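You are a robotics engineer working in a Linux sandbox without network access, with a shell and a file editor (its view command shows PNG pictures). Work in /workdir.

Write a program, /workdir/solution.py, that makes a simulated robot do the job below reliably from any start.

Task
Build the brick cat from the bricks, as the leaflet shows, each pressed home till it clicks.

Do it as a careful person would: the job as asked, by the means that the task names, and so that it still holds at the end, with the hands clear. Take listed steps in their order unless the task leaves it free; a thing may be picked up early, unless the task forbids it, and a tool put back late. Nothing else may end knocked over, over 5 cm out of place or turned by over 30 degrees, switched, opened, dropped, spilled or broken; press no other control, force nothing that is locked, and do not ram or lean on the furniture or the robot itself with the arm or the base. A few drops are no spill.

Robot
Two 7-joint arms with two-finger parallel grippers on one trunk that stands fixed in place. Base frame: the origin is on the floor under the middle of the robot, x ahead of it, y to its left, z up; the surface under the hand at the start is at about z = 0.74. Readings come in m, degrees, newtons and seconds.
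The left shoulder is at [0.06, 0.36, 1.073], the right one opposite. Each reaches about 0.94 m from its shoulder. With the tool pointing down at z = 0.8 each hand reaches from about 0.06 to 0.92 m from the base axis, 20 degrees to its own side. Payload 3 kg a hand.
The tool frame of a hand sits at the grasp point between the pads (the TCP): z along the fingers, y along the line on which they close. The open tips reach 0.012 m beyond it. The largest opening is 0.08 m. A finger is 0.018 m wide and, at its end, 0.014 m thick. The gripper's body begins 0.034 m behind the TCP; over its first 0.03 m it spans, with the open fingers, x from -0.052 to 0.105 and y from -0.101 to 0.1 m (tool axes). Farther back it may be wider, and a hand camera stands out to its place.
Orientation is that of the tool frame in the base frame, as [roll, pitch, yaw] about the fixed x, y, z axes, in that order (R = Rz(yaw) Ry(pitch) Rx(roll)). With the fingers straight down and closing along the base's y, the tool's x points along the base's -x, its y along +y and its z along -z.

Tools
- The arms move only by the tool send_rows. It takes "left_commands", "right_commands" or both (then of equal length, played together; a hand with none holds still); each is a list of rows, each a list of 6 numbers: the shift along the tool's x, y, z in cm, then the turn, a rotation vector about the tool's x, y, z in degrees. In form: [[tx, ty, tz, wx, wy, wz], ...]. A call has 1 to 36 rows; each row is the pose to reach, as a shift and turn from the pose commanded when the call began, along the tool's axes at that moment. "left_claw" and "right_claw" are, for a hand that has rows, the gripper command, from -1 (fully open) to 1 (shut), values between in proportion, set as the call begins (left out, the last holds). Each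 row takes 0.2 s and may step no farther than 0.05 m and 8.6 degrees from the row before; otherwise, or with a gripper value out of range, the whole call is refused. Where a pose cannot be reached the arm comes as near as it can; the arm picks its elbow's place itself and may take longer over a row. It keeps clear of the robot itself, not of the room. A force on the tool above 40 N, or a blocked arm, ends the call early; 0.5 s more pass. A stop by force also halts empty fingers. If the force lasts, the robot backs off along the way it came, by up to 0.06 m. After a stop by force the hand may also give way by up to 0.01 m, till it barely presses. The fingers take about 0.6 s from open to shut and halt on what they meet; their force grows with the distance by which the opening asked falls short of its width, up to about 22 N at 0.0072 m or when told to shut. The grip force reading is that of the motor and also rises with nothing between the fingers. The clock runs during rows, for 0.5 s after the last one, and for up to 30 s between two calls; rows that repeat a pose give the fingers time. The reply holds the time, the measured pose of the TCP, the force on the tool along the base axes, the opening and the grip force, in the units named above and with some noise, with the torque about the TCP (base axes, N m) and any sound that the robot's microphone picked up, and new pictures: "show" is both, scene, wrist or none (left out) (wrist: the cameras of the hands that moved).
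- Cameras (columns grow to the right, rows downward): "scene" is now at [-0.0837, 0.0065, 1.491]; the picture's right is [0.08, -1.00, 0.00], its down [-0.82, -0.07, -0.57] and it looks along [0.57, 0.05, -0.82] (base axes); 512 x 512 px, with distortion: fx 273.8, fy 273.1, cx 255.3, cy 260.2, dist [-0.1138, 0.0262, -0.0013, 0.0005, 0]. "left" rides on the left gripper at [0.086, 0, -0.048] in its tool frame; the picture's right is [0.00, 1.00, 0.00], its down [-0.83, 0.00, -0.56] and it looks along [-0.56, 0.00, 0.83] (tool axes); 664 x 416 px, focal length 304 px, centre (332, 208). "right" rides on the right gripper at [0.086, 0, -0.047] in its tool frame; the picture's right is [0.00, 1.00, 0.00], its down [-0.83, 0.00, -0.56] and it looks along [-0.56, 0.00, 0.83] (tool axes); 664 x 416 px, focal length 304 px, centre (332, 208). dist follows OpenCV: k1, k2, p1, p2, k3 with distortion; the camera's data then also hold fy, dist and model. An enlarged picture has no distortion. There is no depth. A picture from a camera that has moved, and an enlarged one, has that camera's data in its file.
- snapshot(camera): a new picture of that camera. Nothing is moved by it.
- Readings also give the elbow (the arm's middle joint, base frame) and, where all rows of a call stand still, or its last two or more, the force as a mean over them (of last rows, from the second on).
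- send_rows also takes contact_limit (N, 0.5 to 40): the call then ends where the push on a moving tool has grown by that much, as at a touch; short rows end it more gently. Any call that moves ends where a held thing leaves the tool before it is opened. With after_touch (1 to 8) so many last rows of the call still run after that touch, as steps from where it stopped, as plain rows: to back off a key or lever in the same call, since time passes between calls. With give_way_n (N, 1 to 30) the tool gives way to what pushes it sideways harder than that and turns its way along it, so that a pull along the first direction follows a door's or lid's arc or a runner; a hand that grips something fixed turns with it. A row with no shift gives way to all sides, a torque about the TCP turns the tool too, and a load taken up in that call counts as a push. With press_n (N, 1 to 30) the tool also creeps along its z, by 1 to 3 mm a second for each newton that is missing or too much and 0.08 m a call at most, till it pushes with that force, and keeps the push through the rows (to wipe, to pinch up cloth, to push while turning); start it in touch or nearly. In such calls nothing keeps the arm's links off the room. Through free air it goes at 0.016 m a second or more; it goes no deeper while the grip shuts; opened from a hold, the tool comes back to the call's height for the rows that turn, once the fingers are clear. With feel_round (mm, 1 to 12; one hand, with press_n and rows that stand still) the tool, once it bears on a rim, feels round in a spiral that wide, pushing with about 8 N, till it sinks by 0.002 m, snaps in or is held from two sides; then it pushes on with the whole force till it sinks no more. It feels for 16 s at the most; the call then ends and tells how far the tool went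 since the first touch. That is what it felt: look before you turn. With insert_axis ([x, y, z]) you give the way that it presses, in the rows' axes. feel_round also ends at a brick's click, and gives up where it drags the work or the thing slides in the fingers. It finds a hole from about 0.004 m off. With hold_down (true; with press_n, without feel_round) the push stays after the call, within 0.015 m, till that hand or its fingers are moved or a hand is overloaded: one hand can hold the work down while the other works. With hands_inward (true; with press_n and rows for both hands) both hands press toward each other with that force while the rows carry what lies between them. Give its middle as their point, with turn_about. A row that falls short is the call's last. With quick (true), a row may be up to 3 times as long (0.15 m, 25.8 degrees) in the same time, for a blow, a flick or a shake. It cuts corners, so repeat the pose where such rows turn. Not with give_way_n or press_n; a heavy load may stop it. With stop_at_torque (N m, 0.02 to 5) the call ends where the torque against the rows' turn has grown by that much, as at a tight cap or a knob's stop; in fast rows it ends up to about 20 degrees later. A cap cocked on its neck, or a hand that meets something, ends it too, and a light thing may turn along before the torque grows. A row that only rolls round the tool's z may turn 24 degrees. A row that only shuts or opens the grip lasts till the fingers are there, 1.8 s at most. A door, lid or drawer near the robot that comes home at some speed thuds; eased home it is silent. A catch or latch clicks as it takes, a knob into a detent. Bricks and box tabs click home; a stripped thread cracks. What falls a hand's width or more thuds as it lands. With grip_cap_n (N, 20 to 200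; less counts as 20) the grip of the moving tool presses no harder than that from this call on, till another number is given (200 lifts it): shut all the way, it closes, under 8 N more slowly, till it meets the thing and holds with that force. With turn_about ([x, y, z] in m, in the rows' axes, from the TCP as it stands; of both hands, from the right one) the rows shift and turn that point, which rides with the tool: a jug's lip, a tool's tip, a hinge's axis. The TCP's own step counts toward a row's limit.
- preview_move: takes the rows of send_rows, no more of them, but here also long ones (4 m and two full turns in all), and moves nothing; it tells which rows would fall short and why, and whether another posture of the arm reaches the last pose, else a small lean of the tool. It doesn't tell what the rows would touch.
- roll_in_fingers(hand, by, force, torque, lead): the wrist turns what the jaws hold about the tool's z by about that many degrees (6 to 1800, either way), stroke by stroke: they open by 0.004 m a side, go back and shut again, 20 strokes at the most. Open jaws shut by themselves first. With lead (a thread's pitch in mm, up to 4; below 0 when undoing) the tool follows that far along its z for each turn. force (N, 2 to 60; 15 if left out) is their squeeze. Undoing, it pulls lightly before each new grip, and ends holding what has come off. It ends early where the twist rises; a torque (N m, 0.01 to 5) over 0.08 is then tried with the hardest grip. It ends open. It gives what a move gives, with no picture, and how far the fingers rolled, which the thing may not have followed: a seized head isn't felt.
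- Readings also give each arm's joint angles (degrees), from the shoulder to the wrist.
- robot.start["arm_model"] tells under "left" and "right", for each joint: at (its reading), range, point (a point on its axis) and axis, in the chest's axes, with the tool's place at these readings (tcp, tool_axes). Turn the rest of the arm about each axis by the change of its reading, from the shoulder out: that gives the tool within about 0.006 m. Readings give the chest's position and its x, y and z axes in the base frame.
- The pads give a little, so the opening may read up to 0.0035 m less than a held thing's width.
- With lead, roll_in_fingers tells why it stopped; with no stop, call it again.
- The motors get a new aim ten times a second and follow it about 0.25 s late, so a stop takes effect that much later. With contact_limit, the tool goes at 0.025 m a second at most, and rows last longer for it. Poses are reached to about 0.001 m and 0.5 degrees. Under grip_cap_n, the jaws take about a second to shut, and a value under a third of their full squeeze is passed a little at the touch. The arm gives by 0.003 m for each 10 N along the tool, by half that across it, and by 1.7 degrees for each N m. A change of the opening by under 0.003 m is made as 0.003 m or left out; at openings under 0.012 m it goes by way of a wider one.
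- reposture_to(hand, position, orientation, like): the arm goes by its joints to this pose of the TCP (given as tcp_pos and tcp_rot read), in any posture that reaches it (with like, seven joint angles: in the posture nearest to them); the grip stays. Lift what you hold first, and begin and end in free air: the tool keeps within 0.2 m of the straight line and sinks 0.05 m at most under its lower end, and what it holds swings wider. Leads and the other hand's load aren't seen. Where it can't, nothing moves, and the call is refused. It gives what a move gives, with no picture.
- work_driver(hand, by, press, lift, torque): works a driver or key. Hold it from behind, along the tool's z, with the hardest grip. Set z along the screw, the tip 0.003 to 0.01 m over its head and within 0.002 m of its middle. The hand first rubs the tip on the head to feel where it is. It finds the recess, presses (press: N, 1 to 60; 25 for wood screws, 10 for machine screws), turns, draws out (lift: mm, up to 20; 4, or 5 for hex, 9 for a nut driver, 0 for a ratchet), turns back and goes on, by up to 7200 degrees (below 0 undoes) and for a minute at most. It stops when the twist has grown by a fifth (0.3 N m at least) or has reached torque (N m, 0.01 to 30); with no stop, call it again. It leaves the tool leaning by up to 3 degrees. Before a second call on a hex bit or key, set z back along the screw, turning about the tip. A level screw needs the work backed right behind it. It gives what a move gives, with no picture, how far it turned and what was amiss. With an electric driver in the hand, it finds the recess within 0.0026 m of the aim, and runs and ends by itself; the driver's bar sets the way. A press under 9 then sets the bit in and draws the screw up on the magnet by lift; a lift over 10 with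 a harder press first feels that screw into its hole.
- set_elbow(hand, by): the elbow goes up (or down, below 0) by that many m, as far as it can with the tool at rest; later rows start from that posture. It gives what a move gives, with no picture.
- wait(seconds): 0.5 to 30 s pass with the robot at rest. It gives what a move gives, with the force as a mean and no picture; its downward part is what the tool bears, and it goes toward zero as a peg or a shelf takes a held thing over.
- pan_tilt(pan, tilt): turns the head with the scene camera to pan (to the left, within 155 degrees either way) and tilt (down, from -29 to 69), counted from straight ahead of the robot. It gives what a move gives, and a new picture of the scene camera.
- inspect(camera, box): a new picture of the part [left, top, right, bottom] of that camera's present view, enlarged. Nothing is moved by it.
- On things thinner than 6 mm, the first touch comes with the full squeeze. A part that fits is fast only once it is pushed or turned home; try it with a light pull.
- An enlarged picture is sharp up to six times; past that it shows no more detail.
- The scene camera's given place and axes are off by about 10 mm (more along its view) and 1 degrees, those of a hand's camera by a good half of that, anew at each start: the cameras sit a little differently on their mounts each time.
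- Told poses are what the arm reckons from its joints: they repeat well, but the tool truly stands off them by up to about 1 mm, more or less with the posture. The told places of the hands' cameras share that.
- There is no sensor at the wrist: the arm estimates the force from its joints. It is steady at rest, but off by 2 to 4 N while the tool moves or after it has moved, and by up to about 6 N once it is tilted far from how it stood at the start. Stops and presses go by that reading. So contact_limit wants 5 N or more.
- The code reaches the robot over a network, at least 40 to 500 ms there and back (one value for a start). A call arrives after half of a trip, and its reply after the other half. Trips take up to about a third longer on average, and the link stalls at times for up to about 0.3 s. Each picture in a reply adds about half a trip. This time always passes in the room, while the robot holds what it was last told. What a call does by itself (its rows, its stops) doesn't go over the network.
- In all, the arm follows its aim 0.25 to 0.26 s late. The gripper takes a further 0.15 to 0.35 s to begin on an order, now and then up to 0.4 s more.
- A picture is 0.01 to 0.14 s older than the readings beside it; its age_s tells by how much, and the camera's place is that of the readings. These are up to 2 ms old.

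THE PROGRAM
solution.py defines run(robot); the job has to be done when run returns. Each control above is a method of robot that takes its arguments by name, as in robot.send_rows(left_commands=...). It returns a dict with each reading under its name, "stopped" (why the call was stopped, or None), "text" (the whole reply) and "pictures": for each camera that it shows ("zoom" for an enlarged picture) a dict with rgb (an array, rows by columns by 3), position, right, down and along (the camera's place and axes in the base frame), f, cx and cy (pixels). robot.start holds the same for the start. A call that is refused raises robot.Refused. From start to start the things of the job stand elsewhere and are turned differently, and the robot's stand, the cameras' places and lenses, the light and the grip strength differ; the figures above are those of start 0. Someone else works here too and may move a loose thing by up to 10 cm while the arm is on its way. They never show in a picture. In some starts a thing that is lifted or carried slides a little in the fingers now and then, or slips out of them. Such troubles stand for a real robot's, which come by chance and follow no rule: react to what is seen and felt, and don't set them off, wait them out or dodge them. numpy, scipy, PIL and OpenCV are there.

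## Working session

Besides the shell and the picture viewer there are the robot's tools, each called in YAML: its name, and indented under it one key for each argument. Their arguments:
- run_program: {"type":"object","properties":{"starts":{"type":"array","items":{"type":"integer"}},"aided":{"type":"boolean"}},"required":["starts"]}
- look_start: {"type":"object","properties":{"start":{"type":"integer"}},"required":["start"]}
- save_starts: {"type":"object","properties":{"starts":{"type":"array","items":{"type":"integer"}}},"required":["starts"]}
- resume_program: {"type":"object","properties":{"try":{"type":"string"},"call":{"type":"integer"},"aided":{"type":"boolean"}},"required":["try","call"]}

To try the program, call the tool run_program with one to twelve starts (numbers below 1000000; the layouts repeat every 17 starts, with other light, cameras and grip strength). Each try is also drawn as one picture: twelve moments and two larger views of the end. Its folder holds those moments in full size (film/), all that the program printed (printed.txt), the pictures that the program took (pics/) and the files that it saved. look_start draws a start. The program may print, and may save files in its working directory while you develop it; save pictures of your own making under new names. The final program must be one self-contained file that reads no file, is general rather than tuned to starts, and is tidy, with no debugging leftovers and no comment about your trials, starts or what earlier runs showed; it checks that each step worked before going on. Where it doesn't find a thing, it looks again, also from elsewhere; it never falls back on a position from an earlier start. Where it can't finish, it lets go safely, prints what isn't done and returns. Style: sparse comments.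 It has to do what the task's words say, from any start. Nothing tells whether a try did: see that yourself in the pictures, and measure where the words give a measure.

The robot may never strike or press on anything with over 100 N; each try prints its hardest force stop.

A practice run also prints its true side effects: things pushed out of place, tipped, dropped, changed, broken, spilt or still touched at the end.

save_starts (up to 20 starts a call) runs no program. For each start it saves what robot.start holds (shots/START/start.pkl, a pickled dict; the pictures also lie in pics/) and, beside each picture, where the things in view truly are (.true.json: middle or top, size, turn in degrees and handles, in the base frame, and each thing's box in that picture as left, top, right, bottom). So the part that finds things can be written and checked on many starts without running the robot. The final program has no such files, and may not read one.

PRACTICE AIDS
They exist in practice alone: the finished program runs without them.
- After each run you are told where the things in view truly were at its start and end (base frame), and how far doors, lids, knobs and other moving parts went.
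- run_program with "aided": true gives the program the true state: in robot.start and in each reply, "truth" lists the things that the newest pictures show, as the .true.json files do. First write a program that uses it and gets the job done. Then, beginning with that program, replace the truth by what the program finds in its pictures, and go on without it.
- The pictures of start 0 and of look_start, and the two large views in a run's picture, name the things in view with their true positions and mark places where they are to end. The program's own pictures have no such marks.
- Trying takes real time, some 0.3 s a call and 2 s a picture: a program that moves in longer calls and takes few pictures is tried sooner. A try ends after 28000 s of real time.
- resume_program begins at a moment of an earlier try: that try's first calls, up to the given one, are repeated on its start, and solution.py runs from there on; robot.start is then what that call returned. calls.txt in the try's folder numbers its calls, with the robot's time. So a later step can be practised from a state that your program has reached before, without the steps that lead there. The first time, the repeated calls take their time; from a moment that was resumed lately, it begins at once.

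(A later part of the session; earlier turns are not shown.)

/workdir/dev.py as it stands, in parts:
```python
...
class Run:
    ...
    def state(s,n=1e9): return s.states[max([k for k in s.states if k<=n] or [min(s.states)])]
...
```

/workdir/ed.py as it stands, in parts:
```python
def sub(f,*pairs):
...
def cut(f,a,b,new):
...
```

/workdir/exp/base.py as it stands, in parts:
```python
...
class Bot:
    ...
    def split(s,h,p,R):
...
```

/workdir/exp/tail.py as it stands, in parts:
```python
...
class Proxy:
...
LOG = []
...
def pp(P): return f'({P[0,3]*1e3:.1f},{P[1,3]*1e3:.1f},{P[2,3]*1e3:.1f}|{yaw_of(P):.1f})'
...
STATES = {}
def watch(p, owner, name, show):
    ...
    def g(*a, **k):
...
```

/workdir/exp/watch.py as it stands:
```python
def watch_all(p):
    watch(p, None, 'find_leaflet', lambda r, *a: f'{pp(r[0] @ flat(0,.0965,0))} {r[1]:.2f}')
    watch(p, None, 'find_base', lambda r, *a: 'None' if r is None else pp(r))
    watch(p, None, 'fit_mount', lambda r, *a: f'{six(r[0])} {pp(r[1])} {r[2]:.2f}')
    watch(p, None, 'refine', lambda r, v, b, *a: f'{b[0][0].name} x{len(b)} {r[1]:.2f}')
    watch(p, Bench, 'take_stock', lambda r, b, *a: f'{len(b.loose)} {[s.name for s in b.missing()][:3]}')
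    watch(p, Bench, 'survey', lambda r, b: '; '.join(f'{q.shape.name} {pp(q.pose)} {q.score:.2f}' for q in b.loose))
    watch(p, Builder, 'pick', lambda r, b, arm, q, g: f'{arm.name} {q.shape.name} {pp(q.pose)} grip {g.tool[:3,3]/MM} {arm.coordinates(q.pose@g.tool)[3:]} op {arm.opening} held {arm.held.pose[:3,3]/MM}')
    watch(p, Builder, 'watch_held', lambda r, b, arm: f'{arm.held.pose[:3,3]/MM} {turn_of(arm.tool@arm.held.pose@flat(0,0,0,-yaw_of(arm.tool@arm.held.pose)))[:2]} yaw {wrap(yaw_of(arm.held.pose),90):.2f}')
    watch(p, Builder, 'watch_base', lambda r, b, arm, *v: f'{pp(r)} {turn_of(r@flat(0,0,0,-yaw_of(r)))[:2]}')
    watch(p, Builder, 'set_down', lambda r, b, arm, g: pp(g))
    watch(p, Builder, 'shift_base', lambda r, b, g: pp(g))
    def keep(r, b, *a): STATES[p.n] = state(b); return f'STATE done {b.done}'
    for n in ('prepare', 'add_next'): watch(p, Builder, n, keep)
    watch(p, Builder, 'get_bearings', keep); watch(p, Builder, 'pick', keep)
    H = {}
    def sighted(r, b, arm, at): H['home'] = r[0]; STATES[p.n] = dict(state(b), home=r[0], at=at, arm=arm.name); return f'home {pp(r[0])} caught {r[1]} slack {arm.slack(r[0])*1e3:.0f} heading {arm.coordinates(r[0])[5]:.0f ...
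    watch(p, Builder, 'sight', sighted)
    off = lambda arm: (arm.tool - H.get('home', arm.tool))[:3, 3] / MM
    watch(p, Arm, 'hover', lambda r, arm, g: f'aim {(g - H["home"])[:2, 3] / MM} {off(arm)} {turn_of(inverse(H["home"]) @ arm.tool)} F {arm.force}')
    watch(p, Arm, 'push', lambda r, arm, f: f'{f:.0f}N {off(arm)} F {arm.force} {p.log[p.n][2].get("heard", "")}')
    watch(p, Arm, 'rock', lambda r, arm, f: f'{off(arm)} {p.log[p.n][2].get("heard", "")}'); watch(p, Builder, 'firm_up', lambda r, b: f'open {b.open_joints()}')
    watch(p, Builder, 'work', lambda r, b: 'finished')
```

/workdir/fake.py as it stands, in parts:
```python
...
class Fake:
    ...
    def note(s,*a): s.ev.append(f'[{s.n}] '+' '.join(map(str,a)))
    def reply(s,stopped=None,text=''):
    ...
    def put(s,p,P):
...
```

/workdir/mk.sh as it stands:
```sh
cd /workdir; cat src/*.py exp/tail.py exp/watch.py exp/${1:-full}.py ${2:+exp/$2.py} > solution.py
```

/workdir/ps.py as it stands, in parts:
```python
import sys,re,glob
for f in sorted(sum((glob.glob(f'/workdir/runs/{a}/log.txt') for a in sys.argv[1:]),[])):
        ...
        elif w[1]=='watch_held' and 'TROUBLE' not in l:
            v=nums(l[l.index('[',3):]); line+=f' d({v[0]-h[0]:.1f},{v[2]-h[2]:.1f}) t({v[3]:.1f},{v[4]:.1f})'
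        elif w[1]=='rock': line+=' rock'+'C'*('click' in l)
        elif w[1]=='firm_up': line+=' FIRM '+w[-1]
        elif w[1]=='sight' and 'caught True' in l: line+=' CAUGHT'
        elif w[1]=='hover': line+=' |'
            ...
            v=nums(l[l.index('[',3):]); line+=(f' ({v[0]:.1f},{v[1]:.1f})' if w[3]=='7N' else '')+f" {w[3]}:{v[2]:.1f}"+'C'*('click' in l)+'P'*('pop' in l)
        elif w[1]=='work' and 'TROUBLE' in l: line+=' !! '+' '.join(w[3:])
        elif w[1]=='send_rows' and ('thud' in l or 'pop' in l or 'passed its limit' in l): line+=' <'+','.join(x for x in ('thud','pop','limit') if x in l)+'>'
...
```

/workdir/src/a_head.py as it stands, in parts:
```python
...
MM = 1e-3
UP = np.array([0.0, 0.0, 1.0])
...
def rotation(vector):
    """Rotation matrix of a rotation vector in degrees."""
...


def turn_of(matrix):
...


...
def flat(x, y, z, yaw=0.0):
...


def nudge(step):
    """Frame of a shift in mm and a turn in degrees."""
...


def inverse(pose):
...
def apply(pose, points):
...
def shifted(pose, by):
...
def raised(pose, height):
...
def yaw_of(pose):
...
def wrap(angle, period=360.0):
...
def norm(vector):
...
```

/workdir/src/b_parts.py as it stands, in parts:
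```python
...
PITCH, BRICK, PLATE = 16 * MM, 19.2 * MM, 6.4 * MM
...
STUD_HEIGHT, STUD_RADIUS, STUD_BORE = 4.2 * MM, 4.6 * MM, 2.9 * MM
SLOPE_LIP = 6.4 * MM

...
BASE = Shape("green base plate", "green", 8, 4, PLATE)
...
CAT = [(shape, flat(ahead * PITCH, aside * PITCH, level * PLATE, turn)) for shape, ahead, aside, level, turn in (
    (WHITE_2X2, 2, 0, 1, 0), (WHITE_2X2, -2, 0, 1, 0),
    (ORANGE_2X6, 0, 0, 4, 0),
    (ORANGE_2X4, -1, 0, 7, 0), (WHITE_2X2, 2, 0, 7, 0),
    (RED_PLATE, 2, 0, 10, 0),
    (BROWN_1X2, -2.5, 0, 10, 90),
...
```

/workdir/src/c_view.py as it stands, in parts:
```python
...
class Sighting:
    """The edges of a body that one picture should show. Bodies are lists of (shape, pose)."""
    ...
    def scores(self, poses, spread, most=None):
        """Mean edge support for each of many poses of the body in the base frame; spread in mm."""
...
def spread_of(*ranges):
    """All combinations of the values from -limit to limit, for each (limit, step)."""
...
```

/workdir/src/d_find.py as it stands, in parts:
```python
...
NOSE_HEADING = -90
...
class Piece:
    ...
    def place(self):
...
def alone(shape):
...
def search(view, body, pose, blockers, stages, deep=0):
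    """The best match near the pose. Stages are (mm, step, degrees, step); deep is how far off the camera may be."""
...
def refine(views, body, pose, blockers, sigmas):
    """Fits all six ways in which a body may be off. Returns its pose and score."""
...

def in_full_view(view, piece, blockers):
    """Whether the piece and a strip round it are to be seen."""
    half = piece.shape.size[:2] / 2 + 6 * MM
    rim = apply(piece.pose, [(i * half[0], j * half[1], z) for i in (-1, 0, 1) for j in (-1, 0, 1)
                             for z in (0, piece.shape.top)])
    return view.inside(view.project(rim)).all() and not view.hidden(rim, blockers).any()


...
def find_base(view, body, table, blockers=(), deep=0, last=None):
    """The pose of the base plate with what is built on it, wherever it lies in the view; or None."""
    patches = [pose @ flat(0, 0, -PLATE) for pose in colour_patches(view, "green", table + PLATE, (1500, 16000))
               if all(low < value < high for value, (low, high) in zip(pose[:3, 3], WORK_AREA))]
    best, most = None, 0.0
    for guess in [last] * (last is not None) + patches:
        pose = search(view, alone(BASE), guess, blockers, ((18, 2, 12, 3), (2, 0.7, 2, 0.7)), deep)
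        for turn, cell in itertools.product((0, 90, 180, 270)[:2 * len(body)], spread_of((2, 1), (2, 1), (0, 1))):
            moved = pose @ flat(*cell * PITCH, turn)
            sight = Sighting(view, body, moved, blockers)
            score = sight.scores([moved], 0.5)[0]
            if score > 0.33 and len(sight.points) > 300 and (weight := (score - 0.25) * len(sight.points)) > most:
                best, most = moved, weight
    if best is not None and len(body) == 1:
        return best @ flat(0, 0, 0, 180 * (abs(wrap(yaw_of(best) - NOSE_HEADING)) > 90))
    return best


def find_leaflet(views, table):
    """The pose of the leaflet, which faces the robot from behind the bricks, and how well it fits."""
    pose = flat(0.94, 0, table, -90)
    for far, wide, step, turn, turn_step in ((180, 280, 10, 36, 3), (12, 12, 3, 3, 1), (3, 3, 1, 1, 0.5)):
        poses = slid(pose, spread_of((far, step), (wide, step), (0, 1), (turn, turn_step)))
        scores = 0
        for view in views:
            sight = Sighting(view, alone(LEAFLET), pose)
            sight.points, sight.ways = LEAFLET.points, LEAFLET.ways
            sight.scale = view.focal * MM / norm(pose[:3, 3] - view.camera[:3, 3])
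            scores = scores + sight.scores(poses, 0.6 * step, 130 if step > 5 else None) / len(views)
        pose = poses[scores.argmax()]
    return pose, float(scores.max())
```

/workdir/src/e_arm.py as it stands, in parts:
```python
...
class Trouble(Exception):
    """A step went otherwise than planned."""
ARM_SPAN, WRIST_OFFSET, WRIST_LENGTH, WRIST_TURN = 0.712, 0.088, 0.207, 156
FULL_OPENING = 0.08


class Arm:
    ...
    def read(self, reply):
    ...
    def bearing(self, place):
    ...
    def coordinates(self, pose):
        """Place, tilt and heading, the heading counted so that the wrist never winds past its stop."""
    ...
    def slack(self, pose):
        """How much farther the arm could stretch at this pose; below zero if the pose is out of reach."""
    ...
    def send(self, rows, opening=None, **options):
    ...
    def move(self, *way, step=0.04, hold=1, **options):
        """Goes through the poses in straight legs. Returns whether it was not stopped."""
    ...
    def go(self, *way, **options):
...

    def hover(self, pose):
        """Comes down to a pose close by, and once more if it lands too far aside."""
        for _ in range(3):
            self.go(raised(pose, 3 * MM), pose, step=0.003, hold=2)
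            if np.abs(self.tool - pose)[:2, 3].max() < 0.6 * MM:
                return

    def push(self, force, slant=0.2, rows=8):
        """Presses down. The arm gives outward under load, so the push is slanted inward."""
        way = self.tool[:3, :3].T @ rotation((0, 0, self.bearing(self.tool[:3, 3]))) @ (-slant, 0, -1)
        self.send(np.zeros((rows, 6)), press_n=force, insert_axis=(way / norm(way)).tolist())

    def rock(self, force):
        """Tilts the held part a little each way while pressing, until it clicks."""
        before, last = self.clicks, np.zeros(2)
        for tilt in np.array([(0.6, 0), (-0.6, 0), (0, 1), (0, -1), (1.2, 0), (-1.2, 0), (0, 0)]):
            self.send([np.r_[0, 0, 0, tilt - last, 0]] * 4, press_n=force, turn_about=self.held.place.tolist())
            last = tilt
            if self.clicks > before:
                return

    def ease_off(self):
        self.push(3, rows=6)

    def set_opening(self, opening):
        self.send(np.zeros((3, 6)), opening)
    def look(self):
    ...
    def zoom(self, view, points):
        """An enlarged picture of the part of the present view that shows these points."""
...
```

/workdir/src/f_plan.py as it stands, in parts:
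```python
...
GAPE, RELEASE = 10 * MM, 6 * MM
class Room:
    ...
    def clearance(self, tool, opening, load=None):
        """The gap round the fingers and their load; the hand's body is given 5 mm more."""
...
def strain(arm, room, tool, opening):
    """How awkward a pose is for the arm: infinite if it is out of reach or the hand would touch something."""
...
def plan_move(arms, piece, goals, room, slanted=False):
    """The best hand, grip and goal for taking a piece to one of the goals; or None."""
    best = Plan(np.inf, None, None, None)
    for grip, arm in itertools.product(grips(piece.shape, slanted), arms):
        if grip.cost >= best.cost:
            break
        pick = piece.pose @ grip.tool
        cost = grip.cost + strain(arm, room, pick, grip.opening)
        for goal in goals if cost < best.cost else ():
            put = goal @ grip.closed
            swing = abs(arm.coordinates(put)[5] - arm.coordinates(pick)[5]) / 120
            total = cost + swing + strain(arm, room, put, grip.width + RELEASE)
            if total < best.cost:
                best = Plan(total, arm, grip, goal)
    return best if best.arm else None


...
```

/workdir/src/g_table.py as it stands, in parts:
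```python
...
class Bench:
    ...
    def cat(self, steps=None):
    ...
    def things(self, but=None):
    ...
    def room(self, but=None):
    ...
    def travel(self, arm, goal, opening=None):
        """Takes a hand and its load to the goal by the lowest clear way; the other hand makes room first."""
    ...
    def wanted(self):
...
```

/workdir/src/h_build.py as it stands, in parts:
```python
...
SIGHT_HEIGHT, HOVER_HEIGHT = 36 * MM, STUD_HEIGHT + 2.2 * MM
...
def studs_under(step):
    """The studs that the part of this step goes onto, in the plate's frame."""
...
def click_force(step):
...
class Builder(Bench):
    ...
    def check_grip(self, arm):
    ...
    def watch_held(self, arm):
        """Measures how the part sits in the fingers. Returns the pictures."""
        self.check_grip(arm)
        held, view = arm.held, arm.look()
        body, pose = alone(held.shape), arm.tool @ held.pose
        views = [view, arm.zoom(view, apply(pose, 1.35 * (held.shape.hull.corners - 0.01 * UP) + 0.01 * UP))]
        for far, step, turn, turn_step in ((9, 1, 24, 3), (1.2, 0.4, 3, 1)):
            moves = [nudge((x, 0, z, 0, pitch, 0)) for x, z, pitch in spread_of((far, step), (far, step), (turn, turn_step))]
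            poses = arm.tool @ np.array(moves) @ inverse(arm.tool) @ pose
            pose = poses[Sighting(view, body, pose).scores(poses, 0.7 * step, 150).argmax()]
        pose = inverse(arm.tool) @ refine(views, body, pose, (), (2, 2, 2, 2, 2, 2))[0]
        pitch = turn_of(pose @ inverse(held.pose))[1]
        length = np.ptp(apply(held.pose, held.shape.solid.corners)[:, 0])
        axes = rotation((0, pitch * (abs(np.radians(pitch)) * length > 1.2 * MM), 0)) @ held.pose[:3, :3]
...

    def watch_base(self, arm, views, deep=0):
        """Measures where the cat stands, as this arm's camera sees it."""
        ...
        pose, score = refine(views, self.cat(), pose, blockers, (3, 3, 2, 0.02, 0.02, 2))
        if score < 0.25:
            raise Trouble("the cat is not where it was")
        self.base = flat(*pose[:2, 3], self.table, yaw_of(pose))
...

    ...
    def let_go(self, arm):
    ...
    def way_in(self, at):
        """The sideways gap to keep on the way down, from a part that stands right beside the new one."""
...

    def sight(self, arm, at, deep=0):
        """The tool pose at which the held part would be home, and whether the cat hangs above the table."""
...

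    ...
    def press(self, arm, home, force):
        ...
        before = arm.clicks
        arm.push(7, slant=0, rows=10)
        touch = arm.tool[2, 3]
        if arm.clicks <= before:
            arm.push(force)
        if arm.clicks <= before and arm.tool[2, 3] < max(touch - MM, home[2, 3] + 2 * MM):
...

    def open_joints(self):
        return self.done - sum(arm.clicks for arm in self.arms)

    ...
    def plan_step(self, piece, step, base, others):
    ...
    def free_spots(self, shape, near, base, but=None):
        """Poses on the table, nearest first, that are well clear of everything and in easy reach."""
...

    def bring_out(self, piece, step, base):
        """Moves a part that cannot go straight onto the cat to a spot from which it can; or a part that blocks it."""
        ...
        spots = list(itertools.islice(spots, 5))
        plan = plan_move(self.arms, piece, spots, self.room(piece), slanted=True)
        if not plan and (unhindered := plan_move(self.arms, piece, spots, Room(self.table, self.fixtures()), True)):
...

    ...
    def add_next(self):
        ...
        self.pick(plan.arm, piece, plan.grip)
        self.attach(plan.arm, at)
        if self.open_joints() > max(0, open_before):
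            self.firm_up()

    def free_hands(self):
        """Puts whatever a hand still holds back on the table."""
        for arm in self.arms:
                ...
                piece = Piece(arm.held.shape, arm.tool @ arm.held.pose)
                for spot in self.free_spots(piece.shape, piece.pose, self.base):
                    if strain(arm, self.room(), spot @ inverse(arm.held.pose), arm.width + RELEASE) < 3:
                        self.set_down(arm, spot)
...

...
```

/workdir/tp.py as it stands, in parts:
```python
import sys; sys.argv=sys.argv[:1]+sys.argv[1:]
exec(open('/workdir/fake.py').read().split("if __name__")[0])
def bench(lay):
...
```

```bash
cd /workdir; cat ed.py; python - <<'E'
from ed import *
sub('b_parts','SLOPE_LIP = 6.4 * MM','SLOPE_LIP = 7 * MM')
sub('d_find','''def in_full_view(''','''# A held part sits as it was taken, has slid down, or has swung round: a handicap and search stages for each.
SEATINGS = [(0.0, [((1.2, 0.4), (1.2, 0.4), (0, 1))]),
            (0.1, [((1, 0.5), (10, 0.5), (0, 1))]),
            (0.25, [((9, 1), (9, 1), (24, 3)), ((1.2, 0.4), (1.2, 0.4), (3, 1))])]


def find_held(views, piece):
    """The pose of a held part in the tool frame, and its score."""
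    tool, body, across = views[0].tool, alone(piece.shape), np.abs(piece.pose[1, :3])
    found = []
    for handicap, stages in SEATINGS:
        pose = tool @ piece.pose
        for ranges in stages:
            moves = np.array([nudge((x, 0, z, 0, pitch, 0)) for x, z, pitch in spread_of(*ranges)])
            poses = tool @ moves @ inverse(tool) @ pose
            pose = poses[sum(Sighting(view, body, pose).scores(poses, 0.7 * ranges[0][1], 150) for view in views).argmax()]
        for _ in range(2):
            pose, score = refine(views, body, pose, (), np.r_[2 - 1.7 * across, 0.03 + 2 * across * (len(stages) > 1)])
        found.append((inverse(tool) @ pose, score - handicap))
        if score > 0.57:
            break
    return max(found, key=lambda result: result[1])


def in_full_view(''')
cut('d_find','    best, most = None, 0.0\n    for guess in [last]','def find_leaflet','''    best, most, heading = None, 0.0, NOSE_HEADING if last is None else yaw_of(last)
    for guess in [last] * (last is not None) + patches:
        pose = search(view, alone(BASE), guess, blockers, ((18, 2, 12, 3), (2, 0.7, 2, 0.7)), deep)
        for turn, cell in itertools.product((0, 90), spread_of((2, 1), (2, 1), (0, 1))):
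            moved = pose @ flat(*cell * PITCH, turn + 180 * (abs(wrap(yaw_of(pose) + turn - heading)) > 90))
            sight = Sighting(view, body, moved, blockers)
            score = sight.scores([moved], 0.5)[0]
            if score > 0.33 and len(sight.points) > 300 and (weight := (score - 0.25) * len(sight.points)) > most:
                best, most = moved, weight
    return best


''')
cut('e_arm','    def hover(self','    def rock(','''    def hover(self, pose):
        """Comes down to a pose close by, and once more if it lands too far aside."""
        for _ in range(2):
            stopped = not self.move(raised(pose, 3 * MM), pose, step=0.003, hold=2, contact_limit=6)
            if stopped or np.abs(self.tool - pose)[:2, 3].max() < 0.7 * MM:
                return

    def push(self, force, slant=0.0, rows=np.zeros((8, 6))):
        """Presses down. The arm gives outward under load, so a hard push is slanted inward."""
        way = self.tool[:3, :3].T @ rotation((0, 0, self.bearing(self.tool[:3, 3]))) @ (-slant, 0, -1)
        self.send(rows, press_n=force, insert_axis=(way / norm(way)).tolist())

    def feel(self, radius):
        """Slides round a circle, too lightly to drag what lies below."""
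        angles = np.linspace(0, 2.25 * np.pi, round(14 * radius / MM))
        rows = np.zeros((len(angles) + 4, 6))
        rows[2:-2, :2] = 100 * radius * np.c_[np.cos(angles), np.sin(angles)]
        self.push(LIGHT_PUSH, rows=rows)

''')
sub('e_arm','''    def ease_off(self):
        self.push(3, rows=6)

''','')
sub('e_arm','FULL_OPENING = 0.08\n','FULL_OPENING = 0.08\nLIGHT_PUSH = 3.2\n')
sub('f_plan',"total = cost + swing + strain(","total = cost + swing + norm((put - pick)[:3, 3]) / 0.2 + strain(")
cut('h_build','        held, view = arm.held, arm.look()','    def watch_base','''        held, view = arm.held, arm.look()
        around = 1.35 * (held.shape.hull.corners - 0.01 * UP) + 0.01 * UP
        views = [view, arm.zoom(view, apply(arm.tool @ held.pose, around))]
        pose, score = find_held(views, held)
        if score < 0.25:
            raise Trouble(f"the {held.shape.name} sits badly in the fingers")
        held.pose = pose
        return views

''')
sub('h_build',"if score < 0.25:\n            raise Trouble(\"the cat is not where it was\")","if score < 0.33:\n            raise Trouble(\"the cat is not where it was\")")
cut('h_build','    def sight(self','    def open_joints','''    def sight(self, arm, at):
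        """The tool pose at which the held part would be home."""
        taken = arm.held.pose
        seen = self.watch_base(arm, self.watch_held(arm))
        home = seen @ at @ inverse(arm.held.pose)
        # One camera judges depth poorly; unless the part has slid, the heights known from taking it are better.
        ray = arm.tool[:3, :3] @ (arm.held.pose - arm.mount)[:3, 3]
        moved = arm.tool[:3, :3] @ (arm.held.pose - taken)[:3, 3]
        trust = 0.75 * np.exp(-(norm(np.cross(moved, ray)) / norm(ray) / (0.9 * MM)) ** 2)
        return shifted(home, -trust * np.clip(seen[2, 3] - self.table - moved[2], -2 * MM, 2 * MM) * ray / ray[2])

    def comes_along(self, arm):
        """Lifts the held part a little and tells whether the cat hangs on it."""
        arm.go(raised(arm.tool, 7 * MM), step=0.003, hold=2)
        self.check_grip(arm)
        try:
            return self.watch_base(arm, [arm.look()], deep=9)[2, 3] - self.table > 2.5 * MM
        except Trouble:
            return True

    def attach(self, arm, at):
        """Lines the held part up over its studs, presses it home and lets go."""
        shape = arm.held.shape
        self.travel(arm, raised(self.base @ at @ inverse(arm.held.pose), SIGHT_HEIGHT))
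        home = self.sight(arm, at)
        if arm.slack(home) < -2 * MM or self.room().clearance(home, arm.width + RELEASE) < -0.5 * MM:
            raise Trouble(f"the {shape.name} cannot be set on as it is held")
        aside = shifted(home, self.way_in(at))
        arm.go(raised(aside, 0.03), hold=0)
        arm.go(raised(aside, HOVER_HEIGHT + 3 * MM), step=0.005, contact_limit=8)
        for _ in range(4):
            arm.hover(raised(home, HOVER_HEIGHT))
            self.check_grip(arm)
            if self.seat(arm, home):
                break
            touch = arm.tool
            if self.comes_along(arm):
                arm.move(touch, step=0.002, contact_limit=6)
                self.press(arm, home)
                break
            home = self.sight(arm, at)
        else:
            raise Trouble(f"the {shape.name} does not go onto its studs")
        arm.push(LIGHT_PUSH)
        self.let_go(arm)

    def seat(self, arm, home):
        """Lets the part find its studs under a light push and presses it on. Returns whether it is on."""
        def height():
            return arm.tool[2, 3] - home[2, 3]

        before = arm.clicks
        arm.push(LIGHT_PUSH)
        for radius in MM * np.array([0] * bool(height() < 3.4 * MM) + [1.2, 2.2]):
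            if radius:
                arm.feel(radius)
            arm.push(6.5)
            # Small parts stand out over the cat's neck, which a hard push beside the studs would prise open.
            if arm.clicks <= before and (height() < 2.8 * MM or len(studs_under(self.done)) > 2):
                self.press(arm, home)
            if arm.clicks > before or height() < 2 * MM:
                return True
            arm.push(LIGHT_PUSH)
        return False

    def press(self, arm, home):
        """Presses fully; a part that sinks without a click is pressed harder and rocked."""
        before, force, touch = arm.clicks, click_force(self.done), arm.tool[2, 3]
        arm.push(force, slant=0.2)
        if arm.clicks <= before and arm.tool[2, 3] < max(touch - MM, home[2, 3] + 2.6 * MM):
            arm.push(min(1.2 * force, 30), slant=0.2)
            if arm.clicks <= before:
                arm.rock(force)

    def is_on(self, arm, step):
        """Whether the hand's camera shows the part of this step in its place."""
        view, (shape, at) = arm.look(), CAT[step]
        there = self.watch_base(arm, [view]) @ at
        others = [thing for thing in self.things() if thing[0] is not shape or not np.allclose(thing[1], self.base @ at)]
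        pose, score = refine([view], alone(shape), there, others, (1, 1, 0.3, 0.3, 0.3, 1))
        return score > 0.35 and norm((pose - there)[:3, 3]) < 1.5 * MM

''')
sub('h_build','''                arm.push(7, slant=0, rows=10)
                arm.push(min(1.2 * click_force(step), 30))
                arm.ease_off()
''','''                arm.push(6.5)
                arm.push(min(1.2 * click_force(step), 30), slant=0.2)
                arm.push(LIGHT_PUSH)
''')
cut('h_build','    def bring_out(','        plan = plan_move(self.arms, piece, spots, self.room(piece), slanted=True)','''    def good_spots(self, piece, step, base):
        """Free spots from which the part can go straight onto the cat."""
        others = [other for other in self.loose if other is not piece]
        return (spot for spot in self.free_spots(piece.shape, piece.pose, base, piece)
                if (onward := self.plan_step(Piece(piece.shape, spot), step, base, others)) and onward.cost < 9)

    def bring_out(self, piece, step, base):
        """Moves a part that cannot go straight onto the cat to a spot from which it can; or a part that blocks it."""
        others = [other for other in self.loose if other is not piece]
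        spots = list(itertools.islice(self.good_spots(piece, step, base), 0, 60, 3))
''')
sub('h_build','''        self.attach(plan.arm, at)
        if self.open_joints() > max(0, open_before):
''','''        self.attach(plan.arm, at)
        if not self.is_on(plan.arm, self.done) and self.open_joints() >= open_before:
            raise Trouble(f"the {shape.name} did not stay in its place")
        self.done += 1
        if self.open_joints() > max(0, open_before):
''')
sub('h_build','''                for spot in self.free_spots(piece.shape, piece.pose, self.base):
''','''                step = self.done + self.wanted().index(piece.shape)
                for spot in itertools.chain(self.good_spots(piece, step, self.base),
                                            self.free_spots(piece.shape, piece.pose, self.base)):
''')
E
python - <<'E'
s=open('/workdir/exp/watch.py').read()
a=s.index("    H = {}"); b=s.index("    watch(p, Arm, 'rock'")
s=s[:a]+'''    H = {}
    def sighted(r, b, arm, at): H['home'] = r; STATES[p.n] = dict(state(b), home=r, at=at, arm=arm.name); return f'home {pp(r)} slack {arm.slack(r)*1e3:.0f} heading {arm.coordinates(r)[5]:.0f}'
    watch(p, Builder, 'sight', sighted)
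    off = lambda arm: (arm.tool - H.get('home', arm.tool))[:3, 3] / MM
    watch(p, Arm, 'hover', lambda r, arm, g: f'{off(arm)} {turn_of(inverse(H["home"]) @ arm.tool)} F {arm.force}')
    watch(p, Arm, 'push', lambda r, arm, f: f'{f:.0f}N {off(arm)} F {arm.force} {p.log[p.n][2].get("heard", "")}')
    watch(p, Arm, 'feel', lambda r, arm, f: f'{f/MM:.1f}')
    watch(p, Builder, 'comes_along', lambda r, *a: f'{r}')
    watch(p, Builder, 'is_on', lambda r, *a: f'{r} {[l for l in LOG if "refine" in l][-1].split()[-1]}')
'''+s[b:]
open('/workdir/exp/watch.py','w').write(s)
s=open('/workdir/ps.py').read()
a=s.index("        elif w[1]=='sight'"); b=s.index("        elif w[1]=='work'")
s=s[:a]+'''        elif w[1]=='comes_along': line+=' CAUGHT' if 'True' in l else ' free'
        elif w[1]=='is_on': line+=' on'+w[-1] if 'True' in l else ' NOTON'+w[-1]
        elif w[1]=='feel': line+='~'+w[-1][0]
        elif w[1]=='hover': v=nums(l[l.index('[',3):]); line+=f' |({v[0]:.1f},{v[1]:.1f})'
        elif w[1]=='push':
            v=nums(l[l.index('[',3):])
            if w[3]!='3N' or v[2]>1.5: line+=f" {w[3][:-1]}:{v[2]:.1f}"+'C'*('click' in l)+'P'*('pop' in l)
        elif w[1]=='send_rows' and 'left the tool' in l: line+=' <DROP>'
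'''+s[b:]
s=s.replace(" t({v[3]:.1f},{v[4]:.1f})'"," '+f't({v[3]:.1f},{v[4]:.1f})'*(np.hypot(v[3],v[4])>1)").replace("import sys,re,glob","import sys,re,glob,numpy as np")
open('/workdir/ps.py','w').write(s)
E
cat > exp/jitter.py <<'E'
_hover = Arm.hover
_rng = np.random.default_rng()
def hover(self, pose):
    a = _rng.uniform(0, 6.28); r = _rng.choice([0, 0, 1.0, 1.5])
    return _hover(self, shifted(pose, r * MM * np.array([np.cos(a), np.sin(a), 0])))
Arm.hover = hover
E
cat fake.py | head -90
```

```text
def sub(f,*pairs):
    f='/workdir/src/'+f+'.py' if '.' not in f else f
    s=open(f).read()
    for a,b in zip(pairs[::2],pairs[1::2]):
        assert s.count(a)==1,(f,a,s.count(a)); s=s.replace(a,b)
    open(f,'w').write(s)
def cut(f,a,b,new):
    f='/workdir/src/'+f+'.py' if '.' not in f else f
    s=open(f).read(); assert s.count(a)==1,(a,s.count(a)); i=s.index(a); j=s.index(b,i) if b else len(s)
    open(f,'w').write(s[:i]+new+s[j:])
"""Rough offline stand-in for the robot: kinematic, painter's rendering. usage: python fake.py LAYOUT [seed] [opts] ; runs ./solution.py"""
import sys,json,time,os
exec(open(os.environ.get('SOL','/workdir/solution.py')).read())
cv2.setNumThreads(1)
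SH={'green base plate':BASE,'white two-by-two brick':WHITE_2X2,'white one-by-two brick':WHITE_1X2,'orange two-by-six brick':ORANGE_2X6,'orange two-by-four brick':ORANGE_2X4,'orange two-by-three brick':ORANGE_2X3,'red two-by-two building plate':RED_PLATE,'brown one-by-two brick':BROWN_1X2,'brown one-by-two sloped brick':BROWN_SLOPE,'pink one-by-two building tile':PINK_TILE}
COL=dict(green=(25,120,45),white=(225,222,210),orange=(225,110,25),red=(170,20,18),brown=(75,38,18),pink=(235,150,175))
NOM=frame((.086,0,-.048),Rotation.from_euler('zyx',[90,-34.22,0],degrees=True).as_matrix())
def layout(s):
    T={}
    for c in ('scene','left','right'):
        for t in json.load(open(f'/workdir/shots/{s%17}/pics/000_{c}.true.json'))['things']: T[t['name'],tuple(t['centre'])]=t
    lf=json.load(open('/workdir/leaflets.json')).get(str(s%17),[1.0,0,-90])
    return [Piece(SH[t['name']],flat(*t['centre'][:2],.74,t['yaw'])) for t in T.values() if t['name'] in SH], flat(lf[0],lf[1],.74,lf[2])@flat(0,-.09,0)
class Fake:
    class Refused(Exception): pass
    def __init__(s,lay,seed=0,slide=0,drop=0,move=0):
        s.rng=np.random.default_rng(seed); s.pieces,s.leaflet=layout(lay); s.base=s.pieces[0]; s.cat={}; s.t=0; s.n=0; s.pics=0; s.ev=[]
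        s.slide,s.drop,s.moves=slide,drop,move
        s.tool={h:frame((.55,.25*k,1.03),tool_axes(0)) for h,k in SIDE.items()}; s.op={h:.08 for h in SIDE}; s.held={h:None for h in SIDE}; s.F=0
        s.mount={h:NOM@nudge(np.r_[s.rng.normal(0,[3,3,7]),s.rng.normal(0,.3,3)]) for h in SIDE}; s.start=s.reply()
    def note(s,*a): s.ev.append(f'[{s.n}] '+' '.join(map(str,a)))
    def reply(s,stopped=None,text=''):
        r={'stopped':stopped,'text':text,'heard':text[7:],'time_s':s.t,'chest position':[0,0,1.073],'pictures':{}}
        for h in SIDE:
            r[h+'_tcp_pos']=list(s.tool[h][:3,3].round(4)); r[h+'_tcp_rot']=list(Rotation.from_matrix(s.tool[h][:3,:3]).as_euler('xyz',degrees=True).round(1)); r[h+'_opening']=s.op[h]; r[h+'_wrist_force']=[0,0,0.]
        return r
    def render(s,h,f,cx,cy):
        C=s.tool[h]@s.mount[h]; B=inverse(C); eye=C[:3,3]; im=np.zeros((832,1328,3),np.uint8); im[:]=(95,125,155); L=np.array([.3,.5,.8])
        def poly(P,c):
            q=apply(B,P)
            if (q[:,2]>.01).all(): cv2.fillConvexPoly(im,cv2.convexHull(np.rint(np.clip((q[:,:2]/q[:,2:]*f+(cx,cy))*2-.5,-2e4,2e4)*16).astype(np.int32)),[float(x) for x in c],cv2.LINE_8,4)
        def solid(so,P,c):
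            for pl in so.planes:
                pts=apply(P,so.corners[np.abs(so.corners@pl[:3]+pl[3])<1e-6]); n=P[:3,:3]@pl[:3]
                if n@(eye-pts[0])>0: poly(pts,np.array(c)*(.62+.38*n@L))
        at=lambda a,u:apply(s.leaflet,[a*.21,u*.0965,u*.265])
        for a0,a1,u0,u1,c in [(a,a+.25,u,u+.25,(210,205,195)) for a in np.arange(-1,1,.25) for u in np.arange(0,1,.25)]+[(a-.004,a+.004,.03,.89,(40,40,40)) for a in (-.48,0,.48)]+[(-.96,.96,u-.003,u+.003,(40,40,40)) for u in (.317,.61,.895)]: poly(np.array([at(a0,u0),at(a1,u0),at(a1,u1),at(a0,u1)]),c)
        an=np.arange(24)*np.pi/12; ring=np.c_[np.cos(an),np.sin(an),0*an]
        for p in sorted(s.pieces,key=lambda p:(round(p.place[2],2),-norm(p.place-eye))):
            c=np.array(COL[p.shape.colour]); solid(p.shape.solid,p.pose,c)
            for st in sorted(p.shape.studs,key=lambda st:-norm(apply(p.pose,[*st,0])-eye)):
                top=apply(p.pose,np.r_[st,p.shape.top]+STUD_RADIUS*ring)
                poly(np.vstack([top,apply(p.pose,np.r_[st,p.shape.height]+STUD_RADIUS*ring)]),c*.6); poly(top,np.minimum(c*1.1+10,255)); poly(apply(p.pose,np.r_[st,p.shape.top]+STUD_BORE*ring),c*.45)
        for so in finger_solids(s.op[h]+.001): solid(so,s.tool[h],(50,50,52))
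        im=cv2.GaussianBlur(cv2.resize(im,(664,416),interpolation=cv2.INTER_AREA),(0,0),.6)+s.rng.normal(0,2,(416,664,3)); T=s.tool[h]@NOM; s.pics+=1
        return dict(rgb=np.clip(im,0,255).astype(np.uint8),position=T[:3,3],right=T[:3,0],down=T[:3,1],along=T[:3,2],f=f,cx=cx,cy=cy)
    def snapshot(s,camera): s.n+=1; return dict(text='',pictures={camera:s.render(camera,303.9,332,208)})
    def inspect(s,camera,box):
        s.n+=1; assert 0<=box[0]<box[2]<=664 and 0<=box[1]<box[3]<=416,box
        k=664/(box[2]-box[0]); return dict(text='',pictures={'zoom':s.render(camera,303.9*k,(332-box[0])*k,(208-box[1])*k)})
    def wait(s,seconds): s.n+=1; s.t+=seconds; return s.reply()
    def put(s,p,P):
        p.pose=P
        if p is s.base or p in s.cat:
            if p in s.cat: s.base.pose=P@inverse(s.cat[p])
            for q,at in s.cat.items(): q.pose=s.base.pose@at
    def gap(s,h,T):
        g=s.held[h]; own=[g[0]] if g else []
        if g and (g[0] is s.base or g[0] in s.cat): own=[s.base,*s.cat]
        R=Room(.74,[(p.shape,p.pose) for p in s.pieces if p not in own]+[(LEAFLET,s.leaflet)]); pts=R.near(T,.2)
        d=[so.distance(pts).min(initial=1) for so in finger_solids(s.op[h])]+[min(so.distance(pts).min(initial=1) for so in HAND)]+[min(apply(T,so.corners)[:,2].min() for so in finger_solids(s.op[h])+HAND)-.74]
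        if g: P=T@g[1]; d+=[apply(P,g[0].shape.solid.corners)[:,2].min()-.74+.0002,g[0].shape.solid.distance(R.near(P,.12)).min(initial=1)]
        return min(d),int(np.argmin(d))
    def free(s,p,around,far):
        for _ in range(99):
            a=s.rng.uniform(0,7); P=flat(*(around[:2]+s.rng.uniform(.3,1)*far*np.array([np.cos(a),np.sin(a)])),.74,yaw_of(p.pose)+s.rng.normal(0,20))
            if Room(.74,[(q.shape,q.pose) for q in s.pieces if q is not p and not(p is s.base and q in s.cat)]+[(LEAFLET,s.leaflet)]).gap(p.shape,P)>.004 and .54<P[0,3]<.88 and -.33<P[1,3]<.42 and s.base.shape.hull.distance(apply(inverse(s.base.pose),P[:3,3]))>(-1 if p is s.base else .01): return P
            far*=1.02
        return flat(*p.place[:2],.74,yaw_of(p.pose))
    def send_rows(s,contact_limit=None,press_n=None,feel_round=None,insert_axis=None,turn_about=None,grip_cap_n=None,**kw):
        s.n+=1; h='left' if 'left_commands' in kw else 'right'; rows=np.array(kw[h+'_commands']); T0=s.tool[h]; s.t+=.5+.2*len(rows); assert len(rows)<=36
        d=np.diff(np.vstack([np.zeros(6),rows]),axis=0)
        P=[T0]+[T0@frame(r[:3]/100,rotation(r[3:])) for r in rows]
        if np.linalg.norm(d[:,:3],axis=1).max()>5 or max(norm(turn_of(inverse(a)@b)) for a,b in itertools.pairwise(P))>8.6: raise s.Refused('step')
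        if h+'_claw' in kw:
            op=(1-kw[h+'_claw'])*.04; g=s.held[h]
            if g and op>s.op[h]+.001:
                s.held[h]=None; p=g[0]
                if p not in s.cat:
                    if p.place[2]>.745: s.note('LET FALL',p.shape.name,p.place); s.put(p,s.free(p,p.place,.05))
                    else: s.put(p,flat(*p.place[:2],.74,yaw_of(p.pose)))
            if not s.held[h]:
                for p in s.pieces if op<s.op[h] else ():
                    q=apply(inverse(T0)@p.pose,np.vstack([p.shape.skin,p.shape.inner])); q=q[(abs(q[:,0])<.009)&(q[:,2]<TIP)&(abs(q[:,1])<s.op[h]/2+.001)]
                    if len(q) and np.ptp(q[:,1])>op:
                        H=inverse(T0)@p.pose; k=np.abs(H[1,:2]).argmax(); ax=H[:3,k]*np.sign(H[1,k]); c=np.cross(ax,[0,1,0]); H[:3,:3]=rotation(np.degrees(c/max(norm(c),1e-9)*np.arcsin(norm(c))))@H[:3,:3]
                        H[1,3]=0; s.held[h]=(p,H); op=p.shape.size[k]-.001; s.put(p,T0@H); break
                s.op[h]=op
        if press_n:
            g=s.held[h]
```

```bash
cd /workdir; python - <<'E'
from ed import *
sub('h_build','if not self.is_on(plan.arm, self.done) and self.open_joints() >= open_before:','if self.open_joints() >= open_before and not self.is_on(plan.arm, self.done):')
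E
cat >> exp/jitter.py <<'E'
_attach = Builder.attach
def attach(self, arm, at):
    _attach(self, arm, at)
    try: self.is_on(arm, self.done)
    except Trouble: pass
Builder.attach = attach
E
sed -n 89,150p fake.py
```

```text
        if press_n:
            g=s.held[h]
            if not g: return s.reply()
            p=g[0]
            if p in s.cat or press_n<5: return s.reply()
            for sh,at in CAT[:len(s.cat)+2]:
                for G in turns_of(sh,s.base.pose@at) if sh is p.shape else ():
                    e=inverse(G)@p.pose
                    if norm(e[:2,3])<(.003 if feel_round else .0008) and norm(turn_of(e))<3 and e[2,3]<.012:
                        s.note('click',sh.name,np.round(e[:3,3]*1e3,2),np.round(turn_of(e),2)); s.tool[h]=G@inverse(g[1]); p.pose=G; s.cat[p]=inverse(s.base.pose)@G; return s.reply('sank' if feel_round else None,'heard: click')
            s.note('no click'); s.tool[h]=raised(s.tool[h],-.002*(press_n==7)); s.put(p,s.tool[h]@g[1]); return s.reply()
        P[-1]=P[-1]@nudge(np.r_[s.rng.normal(0,.2,3),s.rng.normal(0,.05,3)])
        sh=np.array([.06,.36*SIDE[h],1.073]); q=apply(inverse(P[-1]),sh)
        if np.hypot(norm(q[:2])-.088,q[2]+.207)>.715: s.note('OUT OF REACH',P[-1][:3,3])
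        for a,b in itertools.pairwise(P):
            n=int(norm((b-a)[:3,3])/(.0004 if contact_limit else .006))+1; rv=turn_of(inverse(a)@b); last=s.gap(h,s.tool[h])[0]
            for i in range(1,n+1):
                T=frame(a[:3,3]+(b-a)[:3,3]*i/n,a[:3,:3]@rotation(rv*i/n)); gp,k=s.gap(h,T) if T[2,3]<1.0 else (1,0)
                if gp<-.0004 and gp<last-1e-4 and not(s.held[h] and s.held[h][0] in s.cat):
                    if not contact_limit or k==4 or k<4: s.note('HIT',h,k,T[:3,3].round(3),contact_limit)
                    return s.reply('force')
                s.tool[h]=T; g=s.held[h]
                if g: s.put(g[0],T@g[1])
            if g and g[0].place[2]>.748 and g[0] not in s.cat and norm((b-a)[:3,3])>.005:
                if s.rng.random()<s.drop: s.note('drop',g[0].shape.name); s.held[h]=None; s.op[h]=0; s.put(g[0],s.free(g[0],g[0].place,.04))
                elif s.rng.random()<s.slide: x=s.rng.normal(0,1,3)*(2,0,5); s.note('slide',x.round(1)); s.held[h]=(g[0],nudge([x[0],0,s.rng.uniform(0,2),0,x[2],0])@g[1]); s.put(g[0],T@s.held[h][1])
            if not g and s.moves and b[2,3]<a[2,3]-.005:
                for p in s.pieces[1:]:
                    if p not in s.cat and norm(p.place[:2]-T[:2,3])<.03 and .79<T[2,3]<.85 and s.rng.random()<s.moves: s.put(p,s.free(p,p.place,.1)); s.note('moved',p.shape.name,p.place)
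        return s.reply()
if __name__=='__main__':
    opts=dict((k,float(v)) for k,v in (a.split('=') for a in sys.argv[2:])); seed=int(opts.pop('seed',0))
    for lay in map(int,sys.argv[1].split(',')):
        r=Fake(lay,seed+lay,**opts); b0=r.base.pose.copy(); t=time.time(); os.makedirs(f'/tmp/fake{lay}',exist_ok=True); os.chdir(f'/tmp/fake{lay}')
        if 'LOG' in globals(): LOG.clear()
        run(r); open('events.txt','w').write('\n'.join(r.ev)+'\n')
        print(f'== {lay}: built {len(r.cat)} calls {r.n} pics {r.pics} sim {r.t:.0f}s real {time.time()-t:.0f}s base moved {norm(r.base.place-b0[:3,3])*1e3:.0f}',[e for e in r.ev if not any(w in e for w in ('] click','slide','moved'))][:6],flush=True)
```

```bash
cd /workdir; python - <<'E'
from ed import *
sub('/workdir/fake.py',"            if p in s.cat or press_n<5: return s.reply()\n","            if p in s.cat: return s.reply()\n            rad=np.abs(rows[:,:2]).max()/100\n",
"if norm(e[:2,3])<(.003 if feel_round else .0008) and norm(turn_of(e))<3 and e[2,3]<.012:\n","""if press_n<5 and norm(e[:2,3])<.009 and norm(turn_of(e))<9 and e[2,3]<.012:
                        hit=abs(norm(e[:2,3])-rad)<.0007 or norm(e[:2,3])<.0007; s.tool[h]=(raised(G,.0029) if hit else raised(p.pose,.0042-e[2,3]))@inverse(g[1]); p.pose=s.tool[h]@g[1]; return s.reply()
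                    if norm(e[:2,3])<.0007 and norm(turn_of(e))<3 and e[2,3]<.012:
""","s.note('no click'); s.tool[h]=raised(s.tool[h],-.002*(press_n==7)); s.put(p,s.tool[h]@g[1]); return s.reply()","s.note('no click'); return s.reply()")
E
sh mk.sh full jitter; (timeout 550 python fake.py 10 seed=1 slide=.02 drop=.005 & timeout 550 python fake.py 4 seed=2 slide=.02 drop=.005; wait) 2>&1 | tail; grep -h "is_on\|TROUBLE" /tmp/fake10/log.txt | cut -c1-80 | tr '\n' ';'
```

```text
Step 8: the orange 2x3 brick slipped out of the fingers.
Step 8: the orange 2x3 brick cannot be reached.
Step 8: the orange 2x3 brick cannot be reached.
Step 8: the orange 2x3 brick cannot be reached.
Step 8: the orange 2x3 brick cannot be reached.
Step 8: the orange 2x3 brick cannot be reached.
Step 8: the orange 2x3 brick cannot be reached.
Step 8: the orange 2x3 brick cannot be reached.
Not done: still to be put on are orange 2x3 brick, white 1x2 brick, orange 2x4 brick, pink tile, brown sloped brick, brown sloped brick.
== 4: built 7 calls 291 pics 89 sim 409s real 296s base moved 20 ['[64] HIT right 6 [ 0.79 -0.2   0.76] None', '[264] drop orange 2x3 brick']
[88] pick TROUBLE the brown sloped brick is no longer where it was;[88] pick TROUBLE the brown sloped brick is no longer where it was;[88] prepare TROUBLE the brown sloped brick is no longer where it was;[88] work TROUBLE the brown sloped brick is no longer where it was;[122] is_on 0s True 1.02;[143] is_on 0s True 1.01;[163] is_on 0s True 0.97;[183] is_on 0s True 0.96;[204] is_on 0s True 0.98;[225] is_on 0s True 0.94;[245] is_on 0s True 0.97;[265] is_on 0s True 0.98;[284] is_on 0s True 1.00;[304] is_on 0s True 0.94;[327] is_on 0s True 1.06;[350] is_on 0s True 0.98;[373] is_on 0s True 0.92;
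```

```bash
cd /workdir; cat /tmp/fake10/events.txt | grep -v "\] click" | head; tail -3 /tmp/fake10/log.txt | cut -c1-200; awk '{n=substr($1,2)+0; if(n>=50&&n<=70||n>=258&&n<=280) print}' /tmp/fake4/log.txt | grep -v "refine\|STATE" | cut -c1-330
```

```text
[171] slide [-2.4  0.   1.6]
[336] slide [ 1.6  0.  -3.9]
[343] no click
[359] slide [ 3.4  0.  -4.7]
[359] slide [-0.9 -0.  -3.4]
[366] no click
[373] add_next 2s STATE done 13
[373] work 72s finished
[375] real 186s cpu 180s
[53] pick 4s right white 2x2 brick (805.9,-29.9,739.6|28.5) grip [ 0.    0.   16.92] [  7.16 -13.18  28.49] op 0.0305 held [ 4.32  0.   16.45]
[58] set_down 0s (720.0,-140.0,739.6|-0.8)
[60] take_stock 5s 13 []
[65] pick 6s right orange 2x6 brick (788.9,-197.0,739.6|97.5) grip [ 0.    0.   19.18] [ 0.91 -6.94 97.45] op 0.0305 held [ 0.17  0.   19.12]
[70] set_down 0s (780.0,-240.0,739.6|67.5)
[258] take_stock 2s 6 []
[263] pick 3s left orange 2x3 brick (845.2,260.0,739.6|91.3) grip [ 0.  8. 20.] [   0.     -0.   -178.67] op 0.0465 held [ 7.84  0.   19.8 ]
[264] watch_held TROUBLE the orange 2x3 brick slipped out of the fingers
[264] sight TROUBLE the orange 2x3 brick slipped out of the fingers
[264] add_next TROUBLE the orange 2x3 brick slipped out of the fingers
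[264] work TROUBLE the orange 2x3 brick slipped out of the fingers
[266] find_base 3s (701.3,-13.6,739.6|-98.7)
[266] take_stock 6s 5 ['orange 2x3 brick']
[268] take_stock 6s 5 ['orange 2x3 brick']
[270] take_stock 6s 5 ['orange 2x3 brick']
[273] take_stock 5s 5 ['orange 2x3 brick']
[276] take_stock 6s 6 []
[276] survey 24s orange 2x4 brick (578.7,245.7,739.6|88.2) 1.10; white 1x2 brick (655.1,325.8,739.6|61.9) 1.04; pink tile (620.3,-159.7,739.6|113.9) 0.00; brown sloped brick (720.2,120.0,739.6|32.7) 0.00; brown sloped brick (758.0,173.1,739.6|95.2) 0.99; orange 2x3 brick (763.7,-22.5,739.6|91.7) 1.07
[276] prepare TROUBLE the orange 2x3 brick cannot be reached
[276] work TROUBLE the orange 2x3 brick cannot be reached
[279] find_base 3s (701.2,-13.7,739.6|-98.6)
[279] take_stock 6s 6 []
[279] prepare TROUBLE the orange 2x3 brick cannot be reached
[279] work TROUBLE the orange 2x3 brick cannot be reached
```

```bash
cd /workdir
sh mk.sh full jitter; python -c "import ast;ast.parse(open('solution.py').read())"
```

```text
(no output)
```

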